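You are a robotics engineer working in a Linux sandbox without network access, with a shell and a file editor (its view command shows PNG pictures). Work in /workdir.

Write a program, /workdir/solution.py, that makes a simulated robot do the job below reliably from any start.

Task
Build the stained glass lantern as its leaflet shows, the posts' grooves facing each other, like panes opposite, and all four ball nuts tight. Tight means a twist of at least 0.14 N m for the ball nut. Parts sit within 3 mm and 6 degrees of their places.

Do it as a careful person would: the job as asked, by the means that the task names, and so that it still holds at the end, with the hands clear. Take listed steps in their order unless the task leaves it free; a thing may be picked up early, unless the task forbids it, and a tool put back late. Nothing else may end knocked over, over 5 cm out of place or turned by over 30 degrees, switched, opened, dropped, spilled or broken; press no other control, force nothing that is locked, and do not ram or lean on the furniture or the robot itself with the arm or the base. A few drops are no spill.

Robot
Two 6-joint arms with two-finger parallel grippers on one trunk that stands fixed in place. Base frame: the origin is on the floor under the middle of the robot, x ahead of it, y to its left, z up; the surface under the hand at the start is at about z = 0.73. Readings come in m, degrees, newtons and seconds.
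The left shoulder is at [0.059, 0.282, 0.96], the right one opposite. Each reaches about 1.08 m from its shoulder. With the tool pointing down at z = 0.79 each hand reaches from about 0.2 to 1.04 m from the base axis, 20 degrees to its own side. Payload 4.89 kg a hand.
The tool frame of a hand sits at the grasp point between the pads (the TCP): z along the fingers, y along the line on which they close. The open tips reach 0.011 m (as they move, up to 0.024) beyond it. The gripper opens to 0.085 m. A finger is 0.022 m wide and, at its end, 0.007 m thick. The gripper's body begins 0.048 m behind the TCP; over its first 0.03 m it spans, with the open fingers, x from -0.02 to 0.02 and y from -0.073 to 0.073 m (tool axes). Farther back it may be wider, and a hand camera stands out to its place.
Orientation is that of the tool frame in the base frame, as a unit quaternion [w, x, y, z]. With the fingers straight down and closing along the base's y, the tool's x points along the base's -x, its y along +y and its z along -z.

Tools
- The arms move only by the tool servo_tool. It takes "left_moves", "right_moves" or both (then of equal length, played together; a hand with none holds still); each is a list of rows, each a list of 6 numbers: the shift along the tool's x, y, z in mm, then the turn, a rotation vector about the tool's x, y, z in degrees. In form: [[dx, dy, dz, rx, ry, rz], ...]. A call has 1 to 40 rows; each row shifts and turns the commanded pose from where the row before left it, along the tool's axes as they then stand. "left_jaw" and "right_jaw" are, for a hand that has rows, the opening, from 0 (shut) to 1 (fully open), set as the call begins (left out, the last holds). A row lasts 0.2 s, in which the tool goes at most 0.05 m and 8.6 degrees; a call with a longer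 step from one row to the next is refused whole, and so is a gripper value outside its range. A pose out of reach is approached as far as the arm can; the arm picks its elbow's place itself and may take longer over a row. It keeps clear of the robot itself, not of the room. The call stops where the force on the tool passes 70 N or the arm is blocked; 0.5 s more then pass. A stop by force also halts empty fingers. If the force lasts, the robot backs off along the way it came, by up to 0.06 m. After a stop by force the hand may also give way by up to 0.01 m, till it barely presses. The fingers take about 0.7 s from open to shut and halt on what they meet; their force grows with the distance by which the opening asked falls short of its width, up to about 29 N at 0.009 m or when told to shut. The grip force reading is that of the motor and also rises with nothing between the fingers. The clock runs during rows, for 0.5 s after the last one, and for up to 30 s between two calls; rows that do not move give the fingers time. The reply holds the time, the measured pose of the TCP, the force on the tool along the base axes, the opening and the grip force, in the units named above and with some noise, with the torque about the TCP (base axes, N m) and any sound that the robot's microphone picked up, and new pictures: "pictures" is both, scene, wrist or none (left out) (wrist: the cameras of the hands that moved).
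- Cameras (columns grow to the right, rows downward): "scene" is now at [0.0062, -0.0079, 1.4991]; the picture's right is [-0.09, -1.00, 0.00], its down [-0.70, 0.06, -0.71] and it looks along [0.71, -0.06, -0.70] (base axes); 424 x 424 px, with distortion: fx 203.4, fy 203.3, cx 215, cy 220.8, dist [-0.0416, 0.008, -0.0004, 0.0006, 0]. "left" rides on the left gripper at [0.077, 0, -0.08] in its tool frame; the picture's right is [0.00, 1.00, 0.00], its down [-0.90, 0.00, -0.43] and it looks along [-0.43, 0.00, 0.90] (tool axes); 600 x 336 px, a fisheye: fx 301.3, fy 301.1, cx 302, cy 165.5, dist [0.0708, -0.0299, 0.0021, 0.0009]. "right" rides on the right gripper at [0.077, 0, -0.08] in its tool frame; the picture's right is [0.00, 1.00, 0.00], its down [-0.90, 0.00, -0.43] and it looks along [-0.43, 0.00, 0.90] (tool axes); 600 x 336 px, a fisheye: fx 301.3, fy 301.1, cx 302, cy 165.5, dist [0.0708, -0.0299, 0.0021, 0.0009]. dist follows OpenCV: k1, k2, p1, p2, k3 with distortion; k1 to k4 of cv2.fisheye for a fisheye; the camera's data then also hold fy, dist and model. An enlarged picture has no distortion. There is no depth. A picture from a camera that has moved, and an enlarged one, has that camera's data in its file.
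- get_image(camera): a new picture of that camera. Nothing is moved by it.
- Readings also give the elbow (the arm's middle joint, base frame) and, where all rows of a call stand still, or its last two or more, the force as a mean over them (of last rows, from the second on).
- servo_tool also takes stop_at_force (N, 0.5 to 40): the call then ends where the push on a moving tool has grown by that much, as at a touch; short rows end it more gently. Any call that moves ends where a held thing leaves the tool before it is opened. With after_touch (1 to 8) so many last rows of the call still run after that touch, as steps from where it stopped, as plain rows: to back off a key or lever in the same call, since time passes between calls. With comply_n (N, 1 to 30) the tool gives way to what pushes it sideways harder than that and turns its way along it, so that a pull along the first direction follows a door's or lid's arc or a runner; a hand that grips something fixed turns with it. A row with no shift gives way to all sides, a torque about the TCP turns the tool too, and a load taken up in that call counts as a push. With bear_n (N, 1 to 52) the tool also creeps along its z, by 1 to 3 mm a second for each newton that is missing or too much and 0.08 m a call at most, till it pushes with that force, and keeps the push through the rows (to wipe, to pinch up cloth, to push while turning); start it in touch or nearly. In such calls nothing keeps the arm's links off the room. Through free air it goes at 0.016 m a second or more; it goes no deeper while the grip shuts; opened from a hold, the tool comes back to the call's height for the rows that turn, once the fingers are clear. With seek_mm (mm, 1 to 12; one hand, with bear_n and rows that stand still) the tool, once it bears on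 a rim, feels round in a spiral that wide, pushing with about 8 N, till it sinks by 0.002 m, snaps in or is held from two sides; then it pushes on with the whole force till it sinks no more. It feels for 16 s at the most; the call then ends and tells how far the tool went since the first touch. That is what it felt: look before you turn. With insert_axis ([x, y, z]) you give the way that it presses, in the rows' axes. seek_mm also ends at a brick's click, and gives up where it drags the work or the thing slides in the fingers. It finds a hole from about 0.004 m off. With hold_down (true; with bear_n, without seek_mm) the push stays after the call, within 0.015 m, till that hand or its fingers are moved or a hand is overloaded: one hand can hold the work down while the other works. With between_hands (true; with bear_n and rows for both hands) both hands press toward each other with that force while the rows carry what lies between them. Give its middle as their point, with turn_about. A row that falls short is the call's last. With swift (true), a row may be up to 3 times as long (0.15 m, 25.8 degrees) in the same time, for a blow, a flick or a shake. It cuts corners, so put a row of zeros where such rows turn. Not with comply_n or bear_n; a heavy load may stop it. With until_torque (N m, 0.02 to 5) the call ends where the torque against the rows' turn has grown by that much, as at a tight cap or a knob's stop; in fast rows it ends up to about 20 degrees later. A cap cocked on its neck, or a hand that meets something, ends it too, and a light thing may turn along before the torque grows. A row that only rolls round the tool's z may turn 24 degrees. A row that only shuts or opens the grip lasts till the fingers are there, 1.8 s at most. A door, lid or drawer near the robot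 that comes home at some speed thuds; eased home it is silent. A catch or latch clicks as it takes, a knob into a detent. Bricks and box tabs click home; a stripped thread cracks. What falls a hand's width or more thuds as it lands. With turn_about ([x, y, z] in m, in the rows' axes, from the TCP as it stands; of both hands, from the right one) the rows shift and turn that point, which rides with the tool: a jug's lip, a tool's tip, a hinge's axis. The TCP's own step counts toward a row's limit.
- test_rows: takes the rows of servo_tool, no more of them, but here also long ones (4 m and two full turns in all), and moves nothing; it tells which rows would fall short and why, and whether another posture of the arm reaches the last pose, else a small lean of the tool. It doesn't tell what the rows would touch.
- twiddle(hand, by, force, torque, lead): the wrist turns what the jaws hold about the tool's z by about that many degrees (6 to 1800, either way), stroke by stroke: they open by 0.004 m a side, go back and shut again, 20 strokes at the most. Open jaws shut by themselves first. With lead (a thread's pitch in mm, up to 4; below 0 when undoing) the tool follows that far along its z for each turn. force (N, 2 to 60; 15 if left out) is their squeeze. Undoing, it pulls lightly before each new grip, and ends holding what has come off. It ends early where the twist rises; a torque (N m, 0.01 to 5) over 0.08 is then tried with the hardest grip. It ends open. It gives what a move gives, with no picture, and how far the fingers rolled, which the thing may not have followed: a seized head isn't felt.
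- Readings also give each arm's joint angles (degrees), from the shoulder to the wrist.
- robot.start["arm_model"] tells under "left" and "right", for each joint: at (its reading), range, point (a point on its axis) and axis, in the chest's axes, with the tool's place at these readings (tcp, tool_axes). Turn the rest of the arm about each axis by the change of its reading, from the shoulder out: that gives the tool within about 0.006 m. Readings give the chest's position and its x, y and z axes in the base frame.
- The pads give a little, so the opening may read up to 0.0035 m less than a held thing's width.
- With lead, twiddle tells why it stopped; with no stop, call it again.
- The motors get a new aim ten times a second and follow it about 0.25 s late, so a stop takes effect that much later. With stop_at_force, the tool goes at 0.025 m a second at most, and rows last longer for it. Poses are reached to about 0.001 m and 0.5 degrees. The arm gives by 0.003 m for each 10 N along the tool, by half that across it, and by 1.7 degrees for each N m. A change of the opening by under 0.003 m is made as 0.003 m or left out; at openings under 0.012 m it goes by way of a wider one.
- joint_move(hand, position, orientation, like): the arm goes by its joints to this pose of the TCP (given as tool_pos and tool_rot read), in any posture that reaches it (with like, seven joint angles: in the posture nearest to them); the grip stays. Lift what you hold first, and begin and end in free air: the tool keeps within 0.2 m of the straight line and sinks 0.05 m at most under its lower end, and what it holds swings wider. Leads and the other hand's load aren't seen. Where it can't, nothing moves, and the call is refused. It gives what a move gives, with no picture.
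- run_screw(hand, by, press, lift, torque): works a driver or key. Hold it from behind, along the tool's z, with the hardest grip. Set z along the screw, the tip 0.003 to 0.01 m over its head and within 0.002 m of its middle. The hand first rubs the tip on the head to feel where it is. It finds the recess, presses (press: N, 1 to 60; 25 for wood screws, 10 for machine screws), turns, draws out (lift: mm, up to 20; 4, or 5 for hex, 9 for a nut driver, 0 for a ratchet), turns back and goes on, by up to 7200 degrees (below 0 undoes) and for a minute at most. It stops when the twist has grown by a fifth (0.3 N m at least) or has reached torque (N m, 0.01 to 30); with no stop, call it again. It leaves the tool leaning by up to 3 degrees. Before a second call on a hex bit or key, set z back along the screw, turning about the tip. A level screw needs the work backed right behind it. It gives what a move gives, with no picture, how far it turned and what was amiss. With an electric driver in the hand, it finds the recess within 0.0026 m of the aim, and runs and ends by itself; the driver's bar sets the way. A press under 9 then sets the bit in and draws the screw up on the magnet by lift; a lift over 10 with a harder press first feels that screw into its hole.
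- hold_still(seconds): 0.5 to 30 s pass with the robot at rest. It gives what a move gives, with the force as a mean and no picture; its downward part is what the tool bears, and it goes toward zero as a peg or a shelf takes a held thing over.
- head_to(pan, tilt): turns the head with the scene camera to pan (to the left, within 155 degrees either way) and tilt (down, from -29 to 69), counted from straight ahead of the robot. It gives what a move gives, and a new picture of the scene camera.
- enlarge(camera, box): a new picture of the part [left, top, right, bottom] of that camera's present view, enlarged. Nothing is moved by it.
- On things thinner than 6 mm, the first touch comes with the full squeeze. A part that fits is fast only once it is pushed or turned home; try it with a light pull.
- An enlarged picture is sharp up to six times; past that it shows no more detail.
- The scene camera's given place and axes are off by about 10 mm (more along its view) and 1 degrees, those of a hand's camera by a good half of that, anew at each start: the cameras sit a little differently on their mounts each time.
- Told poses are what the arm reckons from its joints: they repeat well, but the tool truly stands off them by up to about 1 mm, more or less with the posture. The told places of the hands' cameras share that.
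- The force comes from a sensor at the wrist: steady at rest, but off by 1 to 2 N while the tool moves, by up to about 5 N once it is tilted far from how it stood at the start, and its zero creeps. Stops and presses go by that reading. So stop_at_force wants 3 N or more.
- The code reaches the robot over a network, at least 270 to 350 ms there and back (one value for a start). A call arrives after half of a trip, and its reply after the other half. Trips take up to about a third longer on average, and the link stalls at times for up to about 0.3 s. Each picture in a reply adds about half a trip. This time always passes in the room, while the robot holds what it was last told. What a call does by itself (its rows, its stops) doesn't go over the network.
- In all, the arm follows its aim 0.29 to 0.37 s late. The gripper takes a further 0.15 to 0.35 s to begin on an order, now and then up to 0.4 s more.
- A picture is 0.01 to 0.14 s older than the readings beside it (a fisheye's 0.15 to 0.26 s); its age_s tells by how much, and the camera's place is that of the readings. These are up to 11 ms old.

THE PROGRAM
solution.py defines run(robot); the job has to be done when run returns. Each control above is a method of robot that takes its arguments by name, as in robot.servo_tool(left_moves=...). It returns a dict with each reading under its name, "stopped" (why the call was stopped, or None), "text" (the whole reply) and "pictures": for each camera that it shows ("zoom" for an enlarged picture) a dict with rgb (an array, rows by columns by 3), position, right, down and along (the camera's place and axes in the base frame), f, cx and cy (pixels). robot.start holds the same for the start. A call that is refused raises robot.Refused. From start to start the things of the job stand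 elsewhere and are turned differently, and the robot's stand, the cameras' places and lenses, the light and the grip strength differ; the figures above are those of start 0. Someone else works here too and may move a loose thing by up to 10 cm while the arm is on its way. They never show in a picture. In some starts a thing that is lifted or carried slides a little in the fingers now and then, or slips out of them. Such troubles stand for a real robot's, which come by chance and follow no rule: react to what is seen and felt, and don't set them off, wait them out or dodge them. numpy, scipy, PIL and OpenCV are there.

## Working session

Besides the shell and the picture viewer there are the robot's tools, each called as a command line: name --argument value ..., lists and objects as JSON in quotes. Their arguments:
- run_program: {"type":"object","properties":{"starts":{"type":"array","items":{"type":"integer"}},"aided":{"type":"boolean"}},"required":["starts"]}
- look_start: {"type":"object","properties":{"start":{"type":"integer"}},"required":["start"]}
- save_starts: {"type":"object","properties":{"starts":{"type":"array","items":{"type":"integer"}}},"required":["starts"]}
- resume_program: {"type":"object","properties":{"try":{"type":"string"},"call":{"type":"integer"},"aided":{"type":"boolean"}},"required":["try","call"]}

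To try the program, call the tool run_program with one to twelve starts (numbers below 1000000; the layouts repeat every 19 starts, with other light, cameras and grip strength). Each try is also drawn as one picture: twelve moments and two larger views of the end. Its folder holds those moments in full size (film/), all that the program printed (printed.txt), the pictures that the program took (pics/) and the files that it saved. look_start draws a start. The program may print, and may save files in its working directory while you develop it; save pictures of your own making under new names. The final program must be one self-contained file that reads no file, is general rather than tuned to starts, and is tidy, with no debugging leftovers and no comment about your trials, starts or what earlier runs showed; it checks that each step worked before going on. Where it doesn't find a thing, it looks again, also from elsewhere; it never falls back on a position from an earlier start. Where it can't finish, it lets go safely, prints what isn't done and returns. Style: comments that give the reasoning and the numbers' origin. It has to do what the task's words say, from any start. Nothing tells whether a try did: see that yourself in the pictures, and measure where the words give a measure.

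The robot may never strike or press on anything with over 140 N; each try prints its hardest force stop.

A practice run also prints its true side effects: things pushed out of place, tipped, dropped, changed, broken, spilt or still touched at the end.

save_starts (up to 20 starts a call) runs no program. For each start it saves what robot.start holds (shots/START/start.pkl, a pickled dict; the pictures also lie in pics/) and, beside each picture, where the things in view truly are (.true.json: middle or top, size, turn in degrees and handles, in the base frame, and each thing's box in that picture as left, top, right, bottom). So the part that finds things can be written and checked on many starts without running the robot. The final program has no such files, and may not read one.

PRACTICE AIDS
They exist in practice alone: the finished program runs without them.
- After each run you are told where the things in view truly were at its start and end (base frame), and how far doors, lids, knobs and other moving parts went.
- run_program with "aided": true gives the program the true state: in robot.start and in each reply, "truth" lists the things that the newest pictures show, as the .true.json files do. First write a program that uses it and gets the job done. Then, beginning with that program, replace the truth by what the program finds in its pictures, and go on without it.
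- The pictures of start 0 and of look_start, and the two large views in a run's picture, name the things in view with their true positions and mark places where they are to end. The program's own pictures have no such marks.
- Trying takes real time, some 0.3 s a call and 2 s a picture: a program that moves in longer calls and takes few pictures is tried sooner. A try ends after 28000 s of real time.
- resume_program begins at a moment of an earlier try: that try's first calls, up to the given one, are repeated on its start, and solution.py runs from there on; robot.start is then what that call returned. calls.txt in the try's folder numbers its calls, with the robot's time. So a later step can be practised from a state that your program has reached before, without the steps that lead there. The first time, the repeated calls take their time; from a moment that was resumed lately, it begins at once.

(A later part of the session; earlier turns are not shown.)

```bash
cd /workdir; cat src/c_vision.py src/d_arm.py
```

```text
# ---------------------------------------------------------------- fitting shapes to pictures

class Picture:
    """An enlarged (so undistorted) picture, with the pose of the tool that carried the camera."""

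    def __init__(self, data, hand):
        self.rgb, self.f, self.middle = data['rgb'], data['f'], np.array([data['cx'], data['cy']])
        axes = Rotation.from_matrix(np.array([data['right'], data['down'], data['along']]).T).as_matrix()
        self.tool = pose(np.array(data['position']) * 1000, axes) @ inv(MOUNT)
        self.hand, self.opening = hand, hand.opening
        self.plain = False      # a plain picture shows outlines only
        # Logarithms make an edge equally strong in light and in shadow; the 25 tames dark grain.
        self.logs = np.log(cv2.GaussianBlur(self.rgb.astype(np.float32), (0, 0), 0.8) + 25)

    @property
    def camera(self):
        return self.tool @ self.hand.mount

    def pixels(self, points):
        """Pixels of points in the camera's frame."""
        return points[:, :2] / np.maximum(points[:, 2:], 1) * self.f + self.middle

    def project(self, points):
        return self.pixels(apply(inv(self.camera), np.reshape(points, (-1, 3))))

    def holds(self, uv, margin=4):
        height, width = self.rgb.shape[:2]
        return ((uv > margin) & (uv < [width - 1 - margin, height - 1 - margin])).all(-1)

    def cover(self):
        """The hand's own fingers, in the base frame."""
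        return finger_cover(self.opening).placed(self.tool)


def hidden(points, shape):
    """Which points lie behind the shape; both in the camera's frame."""
    quads = shape.vertices[shape.faces]
    normals = np.cross(quads[:, 2] - quads[:, 0], quads[:, 3] - quads[:, 1])
    offsets = (normals * quads[:, 0]).sum(1)
    share = offsets / (points @ normals.T + 1e-12)
    hit = (share > 0) & (share < 1 - 0.8 / np.linalg.norm(points, axis=1, keepdims=True))
    for k in range(4):
        hit &= points @ (np.cross(quads[:, k], quads[:, (k + 1) % 4]) * np.sign(offsets)[:, None]).T >= 0
    return hit.any(1)


def silhouette(picture, vertices, faces):
    """What these faces, given in the camera's frame, cover of the picture, at half its size."""
    mask = np.zeros(picture.rgb[::2, ::2].shape[:2], np.uint8)
    for quad in np.round(np.clip(picture.pixels(vertices), -1e4, 1e4)[faces] * 4).astype(np.int32):
        cv2.fillConvexPoly(mask, quad, 1, shift=3)
    return mask


def edge_points(picture, shape, spacing):
    """Evenly spaced visible points on the edges of a shape that is given in the camera's frame."""
    V, quads, edges = shape.vertices, shape.vertices[shape.faces], shape.edges
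    facing = (np.cross(quads[:, 2] - quads[:, 0], quads[:, 3] - quads[:, 1]) * quads[:, 0]).sum(1) > 0
    edges = edges[((edges[:, 2] < 0) | (facing[edges[:, 2]] != facing[edges[:, 3]])) & (V[edges[:, :2], 2] > 15).all(1)]
    along = picture.pixels(V[edges[:, 1]]) - picture.pixels(V[edges[:, 0]])
    lengths = np.linalg.norm(along, axis=1)
    ends = np.r_[0, np.cumsum(np.minimum(lengths, 1500))]
    marks = np.arange(spacing / 2, ends[-1], spacing)
    k = np.searchsorted(ends, marks, 'right') - 1
    i, j, t = edges[k, 0], edges[k, 1], (marks - ends[k]) / (ends[k + 1] - ends[k])
    t = (t * V[i, 2] / (t * V[i, 2] + (1 - t) * V[j, 2]))[:, None]
    points = V[i] * (1 - t) + V[j] * t
    uv = picture.pixels(points)
    ok = picture.holds(uv)
    if picture.plain:
        body = silhouette(picture, V, shape.faces[np.isin(shape.faces[:, 0], shape.edges[:, :2])])
        ok[ok] = cv2.erode(body, np.ones((3, 3), np.uint8))[tuple(np.round(uv[ok, ::-1].T / 2).astype(int))] == 0
    ok[ok] = ~hidden(points[ok], shape)
    return i[ok], j[ok], t[ok], uv[ok], (along[k] / lengths[k, None])[ok]


def edges_near(picture, uv, tangents, reach):
    """Offsets and strengths (0 to 1) of the four strongest parallel edges within reach of each point."""
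    normals, steps = tangents[:, ::-1] * [-1, 1], np.arange(-reach - 2, reach + 3)
    lines = []
    for side in (-2, 0, 2):
        grid = (uv[:, None] + normals[:, None] * steps[:, None] + tangents[:, None] * side).astype(np.float32)
        lines.append(cv2.remap(picture.logs, grid[..., 0], grid[..., 1], cv2.INTER_LINEAR,
                               borderMode=cv2.BORDER_REPLICATE))
    mean = sum(lines) / 3
    slope = (np.linalg.norm(mean[:, 2:] - mean[:, :-2], axis=2) / 2
             - np.linalg.norm(lines[2] - lines[0], axis=2)[:, 1:-1] / 4)
    left, mid, right = slope[:, :-2], slope[:, 1:-1], slope[:, 2:]
    peaks = np.where((mid >= left) & (mid > right), np.maximum(mid - 0.008, 0), 0)     # 0.008 is grain
    offsets = steps[2:-2] + np.clip((left - right) / np.minimum(2 * (left + right - 2 * mid), -1e-9), -0.5, 0.5)
    best = np.argsort(-peaks, 1)[:, :4]
    peaks = np.take_along_axis(peaks, best, 1)
    return normals, np.take_along_axis(offsets, best, 1), peaks / (peaks + 0.04)


def fit(pictures, scene, spread, reaches, start=None, spacing=5):
    """Finds the parameters x at which the edges of scene(x) lie on edges of the pictures.

    scene(x) gives one shape for each picture, in its camera's frame; spread says how far from 0
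    each parameter may be. Each model point is drawn softly to the edges near it, less and less far.
    Returns x and, for each picture, the share of the points that ended on an edge.
    """
    spread = np.asarray(spread, float)
    x = np.zeros(len(spread)) if start is None else np.array(start, float)
    quality = np.zeros(len(pictures))
    for reach in reaches:
        moved = [scene(x + 0.01 * step) for step in np.eye(len(x))]
        rows = []
        for n, (picture, shape) in enumerate(zip(pictures, scene(x))):
            i, j, t, uv, tangents = edge_points(picture, shape, spacing)
            if len(i) >= 12:
                normals, offsets, strengths = edges_near(picture, uv, tangents, reach)
                slopes = [((picture.pixels(m[n].vertices[i] * (1 - t) + m[n].vertices[j] * t) - uv) * normals).sum(1)
                          for m in moved]
                rows.append((np.transpose(slopes) / 0.01, offsets, strengths, np.full(len(i), n)))
        if not rows:
            return x, np.zeros(len(pictures))
        J, offsets, strengths, owner = (np.concatenate(part) for part in zip(*rows))
        dx = np.zeros(len(x))
        for sigma in np.geomspace(reach / 2, max(reach / 8, 0.8), 12):
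            pull = strengths * np.exp(-0.5 * ((offsets - (J @ dx)[:, None]) / sigma) ** 2)
            pull /= pull.sum(1, keepdims=True) + 0.3
            weight = 0.25 / sigma ** 2          # neighbouring points err alike, so four count as one
            dx = np.linalg.solve(J.T @ (J * pull.sum(1, keepdims=True)) * weight + np.diag(spread ** -2),
                                 J.T @ (pull * offsets).sum(1) * weight - x / spread ** 2)
        x = x + dx
        near = ((np.abs(offsets - (J @ dx)[:, None]) < 1.6) * strengths).max(1)
        quality = np.array([np.minimum(near[owner == n] * 4, 1).mean() if (owner == n).any() else 0.0
                            for n in range(len(pictures))])
    return x, quality


def fit_pose(pictures, shape, guess, spread, reaches=(16, 8, 4, 3), axes=None, others=None, spacing=5):
    """Pose of one shape near a guess, and the share of its edges that the worst picture confirms.
    spread: shifts along and turns about the given axes. others: a shape that may stand in front."""
    axes = shift(*at(guess)) if axes is None else axes
    rest = inv(axes) @ guess
    cameras = [inv(p.camera) for p in pictures]
    covers = [(p.cover() if others is None else p.cover() + others.blind()).placed(c) for p, c in zip(pictures, cameras)]

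    def scene(x):
        return [shape.placed(c @ axes @ nudge(x) @ rest) + cover for c, cover in zip(cameras, covers)]
    x, quality = fit(pictures, scene, np.maximum(spread, 1e-3), reaches, spacing=spacing)
    return axes @ nudge(x) @ rest, float(quality.min())

# ---------------------------------------------------------------- room and arm

class Trouble(Exception):
    """A step did not work; the text says why."""


class Room:
    """What the arms must keep clear of, as named lists of boxes (pose of the middle, half sizes)."""

    def __init__(self):
        self.things, self.lists = {}, {}
        self.put('table', np.eye(4), [(-300, 1700, -1500, 1500, 500, TABLE)])
        self.put('trunk', np.eye(4), [(-165, 165, -520, 520, 580, 820), (-110, 50, -70, 70, 800, 1600)])

    def put(self, name, T, boxes):
        """Boxes are (x0, x1, y0, y1, z0, z1) in the frame T."""
        self.things[name] = [(T @ shift(*np.reshape(b, (3, 2)).mean(1)), np.ptp(np.reshape(b, (3, 2)), axis=1) / 2)
                             for b in boxes]
        self.lists = {}

    def remove(self, name):
        self.put(name, np.eye(4), [])

    def gaps(self, balls, without=()):
        """For each ball, how far it stays from the nearest thing."""
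        if without not in self.lists:
            boxes = [b for name, part in self.things.items() for b in part if name not in without]
            self.lists[without] = np.array([b[0] for b in boxes]), np.array([b[1] for b in boxes])
        poses, halves = self.lists[without]
        out = np.abs((balls[None, :, :3] - poses[:, None, :3, 3]) @ poses[:, :3, :3]) - halves[:, None]
        return (np.linalg.norm(np.maximum(out, 0), axis=2) + np.minimum(out.max(2), 0)).min(0) - balls[:, 3]


def hand_pose(place, yaw, pitch=0.0):
    """Fingers down. At yaw 0 the camera is on the robot's side; pitch above 0 raises the camera."""
    return pose(place, rot(Z * yaw) @ rot(Y * (180 + pitch)))


def moved_balls(T, balls):
    return np.c_[apply(T, balls[:, :3]), balls[:, 3]]


def ball_gap(some, others):
    return (np.linalg.norm(some[:, None, :3] - others[:, :3], axis=2) - some[:, 3:] - others[:, 3]).min()


def between(start, goal, step, turn):
    """Evenly spaced poses after start, up to goal."""
    way, angle = at(goal) - at(start), rotvec(inv(start) @ goal)
    count = max(int(np.ceil(max(norm(way) / step, norm(angle) / turn))), 1)
    return [pose(at(start) + way * k / count, start[:3, :3] @ rot(angle * k / count)) for k in range(1, count)] + [goal]


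class Arm:
    """The kinematics of one arm in its usual, elbow-up posture. The lengths are those of arm_model."""
    UPPER, FORE, SIDE, WRIST, HAND = 425.0, 392.0, 133.3, 100.0, 242.0

    def __init__(self, side, start):
        self.sign = 1 if side == 'right' else -1
        self.foot = (np.array(start['chest position']) + start['arm_model'][side]['point'][0]) * 1000

    def joints(self, T):
        """(heading, shoulder, elbow, wrist pitch, wrist tilt, roll) for a tool pose, or None."""
        z = T[:3, 2]
        wrist = at(T) - self.HAND * z - self.foot
        radius = np.hypot(wrist[0], wrist[1])
        if radius < self.SIDE + 60:
            return None
        turn = heading(wrist) - self.sign * np.degrees(np.arcsin(self.SIDE / radius))
        R = rot(Z * turn)
        across = R[:, 1]
        link = unit(np.cross(z, across))
        end = (wrist - self.WRIST * link) @ R
        cosine = (end[0] ** 2 + end[2] ** 2 - self.UPPER ** 2 - self.FORE ** 2) / (2 * self.UPPER * self.FORE)
        if abs(cosine) > 1:
            return None
        elbow = np.arccos(cosine)
        shoulder = np.arctan2(end[0], end[2]) - np.arctan2(self.FORE * np.sin(elbow), self.UPPER + self.FORE * cosine)
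        pitch, tilt = np.arctan2(-link[2], link @ R[:, 0]), np.arcsin(np.clip(z @ across, -1, 1))
        roll = np.arctan2(np.cross(-link, T[:3, 0]) @ z, -link @ T[:3, 0])
        return np.r_[turn, np.degrees([shoulder, elbow, pitch, tilt, roll])]

    def chain(self, q):
        """Tool pose, and the places of the elbow and the three wrist joints."""
        R = rot(Z * q[0])
        elbow = self.foot + R @ rot(Y * q[1]) @ Z * self.UPPER
        first = elbow + R @ rot(Y * (q[1] + q[2])) @ Z * self.FORE
        second = first + R[:, 1] * self.sign * self.SIDE
        R = R @ rot(Y * q[3])
        third = second + R[:, 0] * self.WRIST
        R = R @ rot(X * q[4]) @ rot(Y * 180) @ rot(Z * q[5])
        return pose(third + R[:, 2] * self.HAND, R), np.array([elbow, first, second, third])

    @staticmethod
    def allowed(q, spare=0):
        """Within the joint ranges of arm_model, and clear of the stretched arm and the wrist's dead point."""
        return (q is not None and -85 < q[1] < 105 and 14 + spare < q[2] < 158 and -55 < q[1] + q[2] - q[3] < 260
                and abs(q[4]) < 68 and abs(q[5]) < 172)

    def balls(self, q):
        """Forearm and wrist as balls. The housing at the forearm's end stands out by 70 mm."""
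        elbow, first, second, third = self.chain(q)[1]
        return np.array([(*elbow, 80), *((*(elbow + (first - elbow) * k), 48) for k in (0.3, 0.5, 0.7, 0.85)),
                         (*first, 72), (*(first + second) / 2, 48), (*second, 62), (*third, 62)])
```

```bash
cd /workdir; cat src/e_hand.py src/f_survey.py
```

```text
class Hand:
    """One arm with its gripper and camera: readings, pictures and checked moves."""

    def __init__(self, robot, side, room):
        self.robot, self.side, self.room = robot, side, room
        self.arm = Arm(side, robot.start)
        self.lens = {k: v for k, v in robot.start['pictures'][side].items() if k != 'rgb'}
        self.mount = MOUNT
        self.wood = None                    # the table's colour in this camera
        self.table = TABLE                  # the table's height as this arm reckons
        self.load = np.zeros((0, 4))        # what the hand carries, as balls in the tool frame
        self.slips = []                     # the camera's told place less the one that the readings give
        self.other = None
        self.read(robot.start)
        self.parked = self.balls()

    def read(self, reply):
        w, x, y, z = reply[self.side + '_tool_rot']
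        self.pose = pose(np.array(reply[self.side + '_tool_pos']) * 1000, Rotation.from_quat([x, y, z, w]).as_matrix())
        self.force = np.array(reply[self.side + '_force'], float)
        self.torque = np.array(reply[self.side + '_ft_torque'], float)
        self.opening = reply[self.side + '_grip_width'] * 1000
        self.stopped, self.text = reply['stopped'], reply['text']

    # ---- plain moves

    def play(self, poses, opening=None, **options):
        """Runs through these tool poses, one row each; returns why it stopped, or None.
        Rows count from the commanded pose, which lies within a millimetre of the measured one."""
        if opening is not None:
            options[self.side + '_jaw'] = float(np.clip(opening / 85, 0, 1))
        steps = [inv(a) @ b for a, b in zip([self.pose] + poses, poses)]
        rows = [np.round([*at(s), *rotvec(s)], 4).tolist() for s in steps]
        for first in range(0, len(rows), 40):
            self.read(self.robot.servo_tool(**{self.side + '_moves': rows[first:first + 40]}, **options))
            if self.stopped:
                break
        return self.stopped

    def line(self, goal, step=35.0, turn=7.0, rest=0, **options):
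        return self.play(between(self.pose, goal, step, turn) + [goal] * rest, **options)

    def rest(self, rows=3, **options):
        return self.play([self.pose] * rows, **options)

    def move(self, way, step=15.0, **options):
        return self.line(shift(*way) @ self.pose, step, **options)

    def settle(self, goal, point=(0, 0, 0), within=0.3, tries=10):
        """Brings a point that rides with the tool to its place; across the tool it counts most.
        The joints stick and then overshoot by some 0.3 mm, so small misses are corrected only in part."""
        for _ in range(tries):
            miss, twist = apply(goal, point) - apply(self.pose, point), rotvec(goal @ inv(self.pose))
            if norm(miss @ goal[:3, :3] * [1, 1, 0.4]) < within and norm(twist) < 0.45:
                break
            pivot = shift(*apply(self.pose, point))
            step = np.r_[miss * max(0.55, 1 - 0.35 / max(norm(miss), 0.1)), twist * (0.8 if norm(twist) > 0.35 else 0)]
            if self.line(pivot @ nudge(step) @ inv(pivot) @ self.pose, 10, rest=2):
                break

    # ---- planned moves

    def balls(self):
        q = self.arm.joints(self.pose)
        return np.vstack([moved_balls(self.pose, hand_balls(self.opening)), self.arm.balls(q)])

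    def clearance(self, T, opening=None, without=(), load=None):
        """The least gap of hand, load and arm at this tool pose; far below zero if it is out of reach."""
        q = self.arm.joints(T)
        if not self.arm.allowed(q):
            return -1e3
        own = moved_balls(T, hand_balls(round(self.opening if opening is None else opening)))
        load = moved_balls(T, self.load if load is None else load)
        links = self.arm.balls(q)
        # The links' places are known less well than the fingers', and the other arm's least.
        return min(self.room.gaps(np.vstack([own, load]), without).min(), self.room.gaps(links).min() - 10,
                   ball_gap(np.vstack([own[-8:], load]), links[:6]),
                   ball_gap(np.vstack([own[-8:], load, links]), self.other.parked) - 25)

    def sweep(self, start, goal):
        """Poses on a straight way, along which the last joint turns evenly and so stays within its range."""
        rolls = [self.arm.joints(T) for T in (start, goal)]
        if any(q is None for q in rolls):
            return None
        axis = np.cross(start[:3, 2], goal[:3, 2])
        swing = unit(axis) * np.degrees(np.arctan2(norm(axis), start[:3, 2] @ goal[:3, 2]))
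        change = rolls[1] - rolls[0]
        count = int(max(norm(at(goal) - at(start)) / 35, (norm(swing) + abs(change[5]) + abs(change[0])) / 8)) + 1
        poses = []
        for k in np.arange(1, count) / count:
            q = self.arm.joints(pose(at(start) * (1 - k) + at(goal) * k, rot(swing * k) @ start[:3, :3]))
            if q is None:
                return None
            poses.append(self.arm.chain(np.r_[q[:5], rolls[0][5] + change[5] * k])[0])
        return poses + [goal]

    def raised(self, T, height):
        """This pose lifted to a height, and drawn toward the shoulder if the arm needs that."""
        T = shift(z=max(height - T[2, 3], 0)) @ T
        for _ in range(30):
            if self.arm.allowed(self.arm.joints(T), 3):
                break
            T = shift(*unit((self.arm.foot - at(T)) * [1, 1, 0]) * 10) @ T
        return T

    def route(self, goal, opening=None, margin=15.0):
        """A clear way to the goal: straight, over the top, or by way of the open space before the robot."""
        start = self.pose
        opening = max(self.opening, opening or 0)
        ends = [min(self.clearance(T, opening), margin) - 1 for T in (start, goal)]
        if ends[1] < -1:
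            return None
        options = [[]]
        for hub in (False, True):
            for height in (850, 900, 950, 1000, 1050, 1100):
                middle = (480, -self.arm.sign * 170, height)
                options.append([self.raised(start, height), *[pose(middle, T) for T in (start, goal) if hub],
                                self.raised(goal, height)])
        for stops in options:
            legs = [self.sweep(a, b) for a, b in zip([start] + stops, stops + [goal])
                    if not np.allclose(a, b, atol=1e-4)]
            if any(leg is None for leg in legs):
                continue
            poses = [start]
            for T in sum(legs, []):
                poses += between(poses[-1], T, 45, 8.4)
            # Near its ends the way may be as tight as they are; it has to open out from there.
            if all(self.clearance(T, opening) >= min(margin, *(gap + 0.1 * norm(at(T) - at(end))
                                                               for gap, end in zip(ends, (start, goal))))
                   for a, b in zip(poses, poses[1:]) for T in between(a, b, 18, 8.5)):
                return poses[1:] or [goal]
        return None

    def travel(self, goal, opening=None, rest=2):
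        poses = self.route(goal, opening)
        if poses is None:
            raise Trouble(f'the {self.side} hand has no clear way')
        if self.play(poses + [goal] * rest, opening):
            raise Trouble(f'the {self.side} hand was stopped on its way: {self.stopped}')

    def effort(self, T):
        """A rough count of the rows that it takes to get to a pose."""
        here, there = self.arm.joints(self.pose), self.arm.joints(T)
        return norm(at(T) - at(self.pose)) / 35 + np.abs(there - here)[3:].sum() / 8

    def park(self):
        """Draws the hand back over the near edge of the table, out of the other arm's way."""
        self.travel(hand_pose((370, -self.arm.sign * 330, 1080), 0), 85, rest=0)
        self.parked = self.balls()

    # ---- looking

    def viewpoint(self, target, distance, yaw, slant):
        """Tool pose from which the camera sees the target in the free part of its picture, 18 degrees
        from the fingers' direction, along a line that is slant degrees off the vertical."""
        T = hand_pose((0, 0, 0), yaw, 18 - slant)
        return pose(target - apply(T, at(self.mount) + rot(Y * -18) @ Z * distance), T)

    def yaw(self):
        return heading(-self.pose[:3, 0])

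    def look(self, target, distance, yaw, slant, opening, through=None, taken=()):
        """Goes to a free viewpoint as near to the wish as can be. With through (names that do not count)
        nothing may stand in the line of sight; taken are camera poses from which the view has to differ."""
        options = sorted(((abs(turn) / 30 + abs(tip) / 12 + far * 8, distance * (1 + far), yaw + turn, slant + tip)
                          for turn in range(-180, 180, 20) for tip in (0, -12, 12, -24, 24) for far in (0, 0.25, 0.6)))
        for _, *view in options:
            T = self.viewpoint(target, *view)
            ray = at(T @ self.mount) - target
            sight = np.array([(*(target + unit(ray) * d), 9) for d in range(22, 200, 12)])
            if (any(unit(ray) @ unit(at(camera) - target) > np.cos(np.radians(20)) for camera in taken)
                    or through is not None and self.room.gaps(sight, through + ('tray', 'rack')).min() < 0):
                continue
            if self.clearance(T, max(opening, self.opening)) > 18 and self.route(T, opening):
                return self.travel(T, None if len(self.load) else opening, 3)
        raise Trouble(f'the {self.side} hand has no place to look from')

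    def box_round(self, points, margin=1.15):
        """The box of the fisheye picture that holds these points; no enlargement is sharp past six times."""
        seen = apply(inv(self.pose @ self.mount), np.reshape(points, (-1, 3)))
        radius = np.hypot(seen[:, 0], seen[:, 1])
        angle = np.arctan2(radius, seen[:, 2])
        bent = angle * np.polyval(np.r_[self.lens['dist'][::-1], 1], angle ** 2)
        uv = seen[:, :2] * (self.lens['f'] * bent / np.maximum(radius, 1e-6))[:, None] + [self.lens['cx'], self.lens['cy']]
        half = np.clip(np.ptp(uv, axis=0).max() / 2 * margin, 50, 168)
        middle = np.clip((uv.min(0) + uv.max(0)) / 2, half, np.array([600, 336]) - half)
        return [int(round(v)) for v in (*(middle - half), *(middle + half))]

    def picture(self, box):
        picture = Picture(self.robot.enlarge(camera=self.side, box=box)['pictures']['zoom'], self)
        # The camera's told pose is finer than the readings but stands off them by a nearly fixed amount.
        tool = picture.tool
        self.slips.append(np.r_[at(tool) - at(self.pose), rotvec(tool @ inv(self.pose))])
        slip = np.median(self.slips[-9:], axis=0)
        picture.tool = pose(at(tool) - slip[:3], rot(-slip[3:]) @ tool[:3, :3])
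        return picture

    def picture_of(self, points, margin=1.15):
        return self.picture(self.box_round(points, margin))


# ---------------------------------------------------------------- finding things by their colour

def tints(rgb):
    """Per pixel: log red/green, log green/blue and log green. Shade changes only the last;
    the 45 makes up for the cameras' darkening of dark tones."""
    logs = np.log(cv2.GaussianBlur(rgb.astype(np.float32), (0, 0), 1.2) + 45)
    return np.dstack([logs[..., 0] - logs[..., 1], logs[..., 1] - logs[..., 2], logs[..., 1]])


def table_tint(pictures):
    """The table's colour as one camera sees it: it fills most of the pictures and is yellower than walls and floor."""
    pixels = np.vstack([tints(p.rgb)[::6, ::6, :2].reshape(-1, 2) for p in pictures])
    guess = np.median(pixels[pixels[:, 1] > np.percentile(pixels[:, 1], 45)], axis=0)
    return np.median(pixels[(np.abs(pixels - guess) < (0.06, 0.1)).all(1)], axis=0)


def against_table(picture):
    """The tints less those of the lit table in the same picture, which takes out cast and exposure."""
    out = tints(picture.rgb) - np.r_[picture.hand.wood, 0].astype(np.float32)
    pixels = out[::4, ::4].reshape(-1, 3)
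    wood = pixels[(np.abs(pixels[:, :2]) < (0.06, 0.1)).all(1), 2]
    wood = wood if len(wood) > 0.04 * len(pixels) else pixels[:, 2] - 0.3       # else paper or wall fills it
    out[..., 2] -= np.median(wood[wood > np.percentile(wood, 80) - 0.2])
    return out


def ramp(value, zero, one):
    return np.clip((value - zero) / (one - zero), 0, 1)


# How much a pixel looks like each material. Measured against the table: brass (0.07, 0.6, -0.2), in a
# highlight (0.05, 0.35, 0.4); roof (-0.64, 0.75, 0); base (-0.21, -0.31, -0.6); posts and frame
# (0.12, 0.23, -0.2); wax and paper (-0.12, -0.2, 0.4); boards (0, -0.02, -0.35).
MATERIALS = {
    'brass': lambda a, b, l: ramp(a, -0.15, -0.05) * ramp(b, 0.15, 0.28) * ramp(b - 2.5 * a, 0.08, 0.2),
    'green': lambda a, b, l: ramp(a, -0.15, -0.35) * ramp(b, 0, 0.2),
    'navy': lambda a, b, l: ramp(a, -0.1, -0.16) * ramp(b, -0.15, -0.23) * ramp(l, -0.2, -0.4),
    'beech': lambda a, b, l: ramp(a, 0.04, 0.085) * ramp(b, 0.06, 0.14) * ramp(b - 2.5 * a, 0.25, 0.1),
    'white': lambda a, b, l: ramp(b, -0.08, -0.14) * ramp(l, 0, 0.2),
    'board': lambda a, b, l: ramp(l, -0.12, -0.25) * ramp(a, -0.14, -0.1),
    'wood': lambda a, b, l: ramp(a + b, -0.24, -0.18) * ramp(l, -0.85, -0.7),
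    'bare': lambda a, b, l: ramp(np.abs(a), 0.08, 0.06) * ramp(np.abs(b), 0.18, 0.14) * ramp(l, -0.3, -0.24),
    'glass': lambda a, b, l: np.maximum(ramp(np.abs(a), 0.2, 0.3), ramp(b, 0.45, 0.6)),
}


class Overview:
    """Pictures of the table, laid out flat as maps. Rows run along x and columns along y."""

    def __init__(self, pictures, middle=(680, -150), reach=610, step=2.0):
        self.pictures, self.tints, self.step = pictures, [against_table(p) for p in pictures], step
        self.xs, self.ys = (np.arange(m - reach, m + reach, step) for m in middle[:2])
        self.grid = np.stack(np.meshgrid(self.xs, self.ys, indexing='ij'), -1)
        self.free = [np.ones(p.rgb.shape[:2], np.uint8) for p in pictures]

    def hide(self, boxes, margin=3.0):
        """Takes no more notice of what these boxes cover in the pictures."""
        for T, half in boxes:
            corners = apply(T, (half + margin) * [(x, y, z) for x, y in CORNERS for z in (-1, 1)])
            for picture, free in zip(self.pictures, self.free):
                uv = np.clip(picture.project(corners), -3e4, 3e4)
                cv2.fillConvexPoly(free, cv2.convexHull(uv.astype(np.int32)), 0)

    def layer(self, material, height):
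        """Map of a material at a height over the table, each spot from the picture that looks
        straightest down on it; and where any picture shows it."""
        points = np.dstack([self.grid, np.full(self.grid.shape[:2], TABLE + height)]).reshape(-1, 3)
        out, nearest = np.zeros(self.grid.shape[:2], np.float32), np.full(self.grid.shape[:2], np.inf)
        for picture, tint, free in zip(self.pictures, self.tints, self.free):
            u, v = picture.project(points).T.reshape(2, *out.shape).astype(np.float32)
            away = np.linalg.norm(self.grid - at(picture.camera)[:2], axis=2)
            use = (cv2.remap(free, u, v, cv2.INTER_NEAREST) > 0) & (away < nearest)
            share = cv2.blur(MATERIALS[material](*cv2.split(tint)), (3, 3))
            out[use], nearest[use] = cv2.remap(share, u, v, cv2.INTER_LINEAR)[use], away[use]
        return out, np.isfinite(nearest)

    def spots(self, material, heights, pattern, size, yaws, least=0.45):
        """(score, x, y, yaw) of the places where a pattern fits best. pattern(x, y) gives where the
        material has to be and where it must not be; the score is the difference of the two shares."""
        image = np.mean([self.layer(material, h)[0] for h in heights], axis=0)
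        span = np.arange(-(size // self.step), size // self.step + 1) * self.step
        local = np.stack(np.meshgrid(span, span, indexing='ij'), -1)
        scores = []
        for yaw in yaws:
            inside, outside = pattern(*np.moveaxis(local @ rot(Z * yaw)[:2, :2], -1, 0))
            kernel = (inside / inside.sum() - outside / outside.sum()).astype(np.float32)
            scores.append(cv2.filter2D(image, -1, kernel, borderType=cv2.BORDER_CONSTANT))
        best, found = cv2.GaussianBlur(np.max(scores, axis=0), (0, 0), 0.7), []
        while best.max() > least:
            i, j = np.unravel_index(best.argmax(), best.shape)
            found.append((float(best[i, j]), *self.grid[i, j], yaws[np.argmax([s[i, j] for s in scores])]))
            best[np.linalg.norm(self.grid - self.grid[i, j], axis=2) < 0.8 * size] = 0
        return found


def discs(inner, gap, outer):
    return lambda x, y: (np.hypot(x, y) < inner, (np.hypot(x, y) > gap) & (np.hypot(x, y) < outer))


def squares(hole, half, rim, longer=0.0):
    def pattern(x, y):
        m = np.maximum(np.abs(x) - longer, np.abs(y))
        return (m > hole + 2) & (m < half - 2), (m < hole - 2) | ((m > half + 3) & (m < half + rim))
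    return pattern


def post_row(x, y):
    away = np.hypot(x, np.abs(np.abs(y) - PITCH) - PITCH / 2)
    return away < 9, (away > 16) & (away < 28)


# For each kind of part: material, heights, pattern, the pattern's radius, the turns to try.
LOOKS = {
    'base': ('navy', [16], squares(-9, 66, 20), 120, range(0, 90, 5)),
    'frame': ('beech', [29], squares(31, 59, 14), 102, range(0, 90, 5)),
    'tray': ('board', [BOARD], squares(-99, 104.5, 16, 30.5), 194, range(0, 180, 3)),
    'roof': ('green', [22], squares(-9, 32, 14), 64, range(0, 90, 8)),
    'light': ('white', [18], discs(16, 27, 36), 36, [0]),
    'dish': ('brass', [12], discs(21, 28, 36), 36, [0]),
    'nut': ('brass', [13], discs(9, 17, 24), 24, [0]),
    'rack': ('beech', [20, 45, 70, 95, 116], post_row, 96, range(-90, 90, 3)),
    'post': ('beech', [20, 45, 70, 95, 116], discs(9, 17, 26), 26, [0]),
}


def room_limits(overview):
    """The table's back and right edge, where the walls are, and the foot line of each leaflet."""
    wood, seen = overview.layer('wood', 0)
    top = cv2.morphologyEx((wood > 0.5).astype(np.uint8), cv2.MORPH_OPEN, np.ones((9, 9), np.uint8))
    _, labels, stats, _ = cv2.connectedComponentsWithStats(top)
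    top = labels == 1 + stats[1:, cv2.CC_STAT_AREA].argmax()
    rows = top.sum(1) > 100
    right = np.median(overview.ys[top[rows].argmax(1)])
    back = np.median(overview.xs[::-1][top[::-1, (overview.ys > right + 20) & (overview.ys < right + 150)].argmax(0)])
    # A leaflet is a big sheet of paper on the table; its printed pictures are holes in it.
    paper = (seen & (wood < 0.5) & (overview.layer('navy', 0)[0] < 0.5)).astype(np.uint8)
    paper[(overview.xs < overview.xs[rows].min() + 250) | (overview.xs > back - 12)] = 0
    paper[:, (overview.ys < right + 60)] = 0
    paper = cv2.morphologyEx(cv2.morphologyEx(paper, cv2.MORPH_OPEN, np.ones((4, 4), np.uint8)), cv2.MORPH_CLOSE,
                             np.ones((5, 5), np.uint8))
    count, labels, stats, _ = cv2.connectedComponentsWithStats(paper)
    sheets = []
    for k in range(1, count):
        cells = overview.grid[labels == k]
        if stats[k, cv2.CC_STAT_AREA] * overview.step ** 2 > 9000 and np.ptp(cells[:, 1]) > 200:
            hull = cv2.convexHull(cells.astype(np.float32))[:, 0]
            # Its foot is the longest side of its outline that faces the robot.
            a, b = max(zip(hull, np.roll(hull, -1, axis=0)),
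                       key=lambda e: (e[0][1] - e[1][1]) * (abs(e[0][0] - e[1][0]) < 0.6 * abs(e[0][1] - e[1][1])))
            T = flat((*(a + b) / 2, TABLE), heading(a - b) - 90)
            local = apply(inv(T), np.c_[cells, np.zeros(len(cells))])
            across = local[local[:, 0] < 25, 1]
            sheets.append((T @ shift(y=(across.max() + across.min()) / 2), np.ptp(across) / 2))
    return back, right, sheets
```

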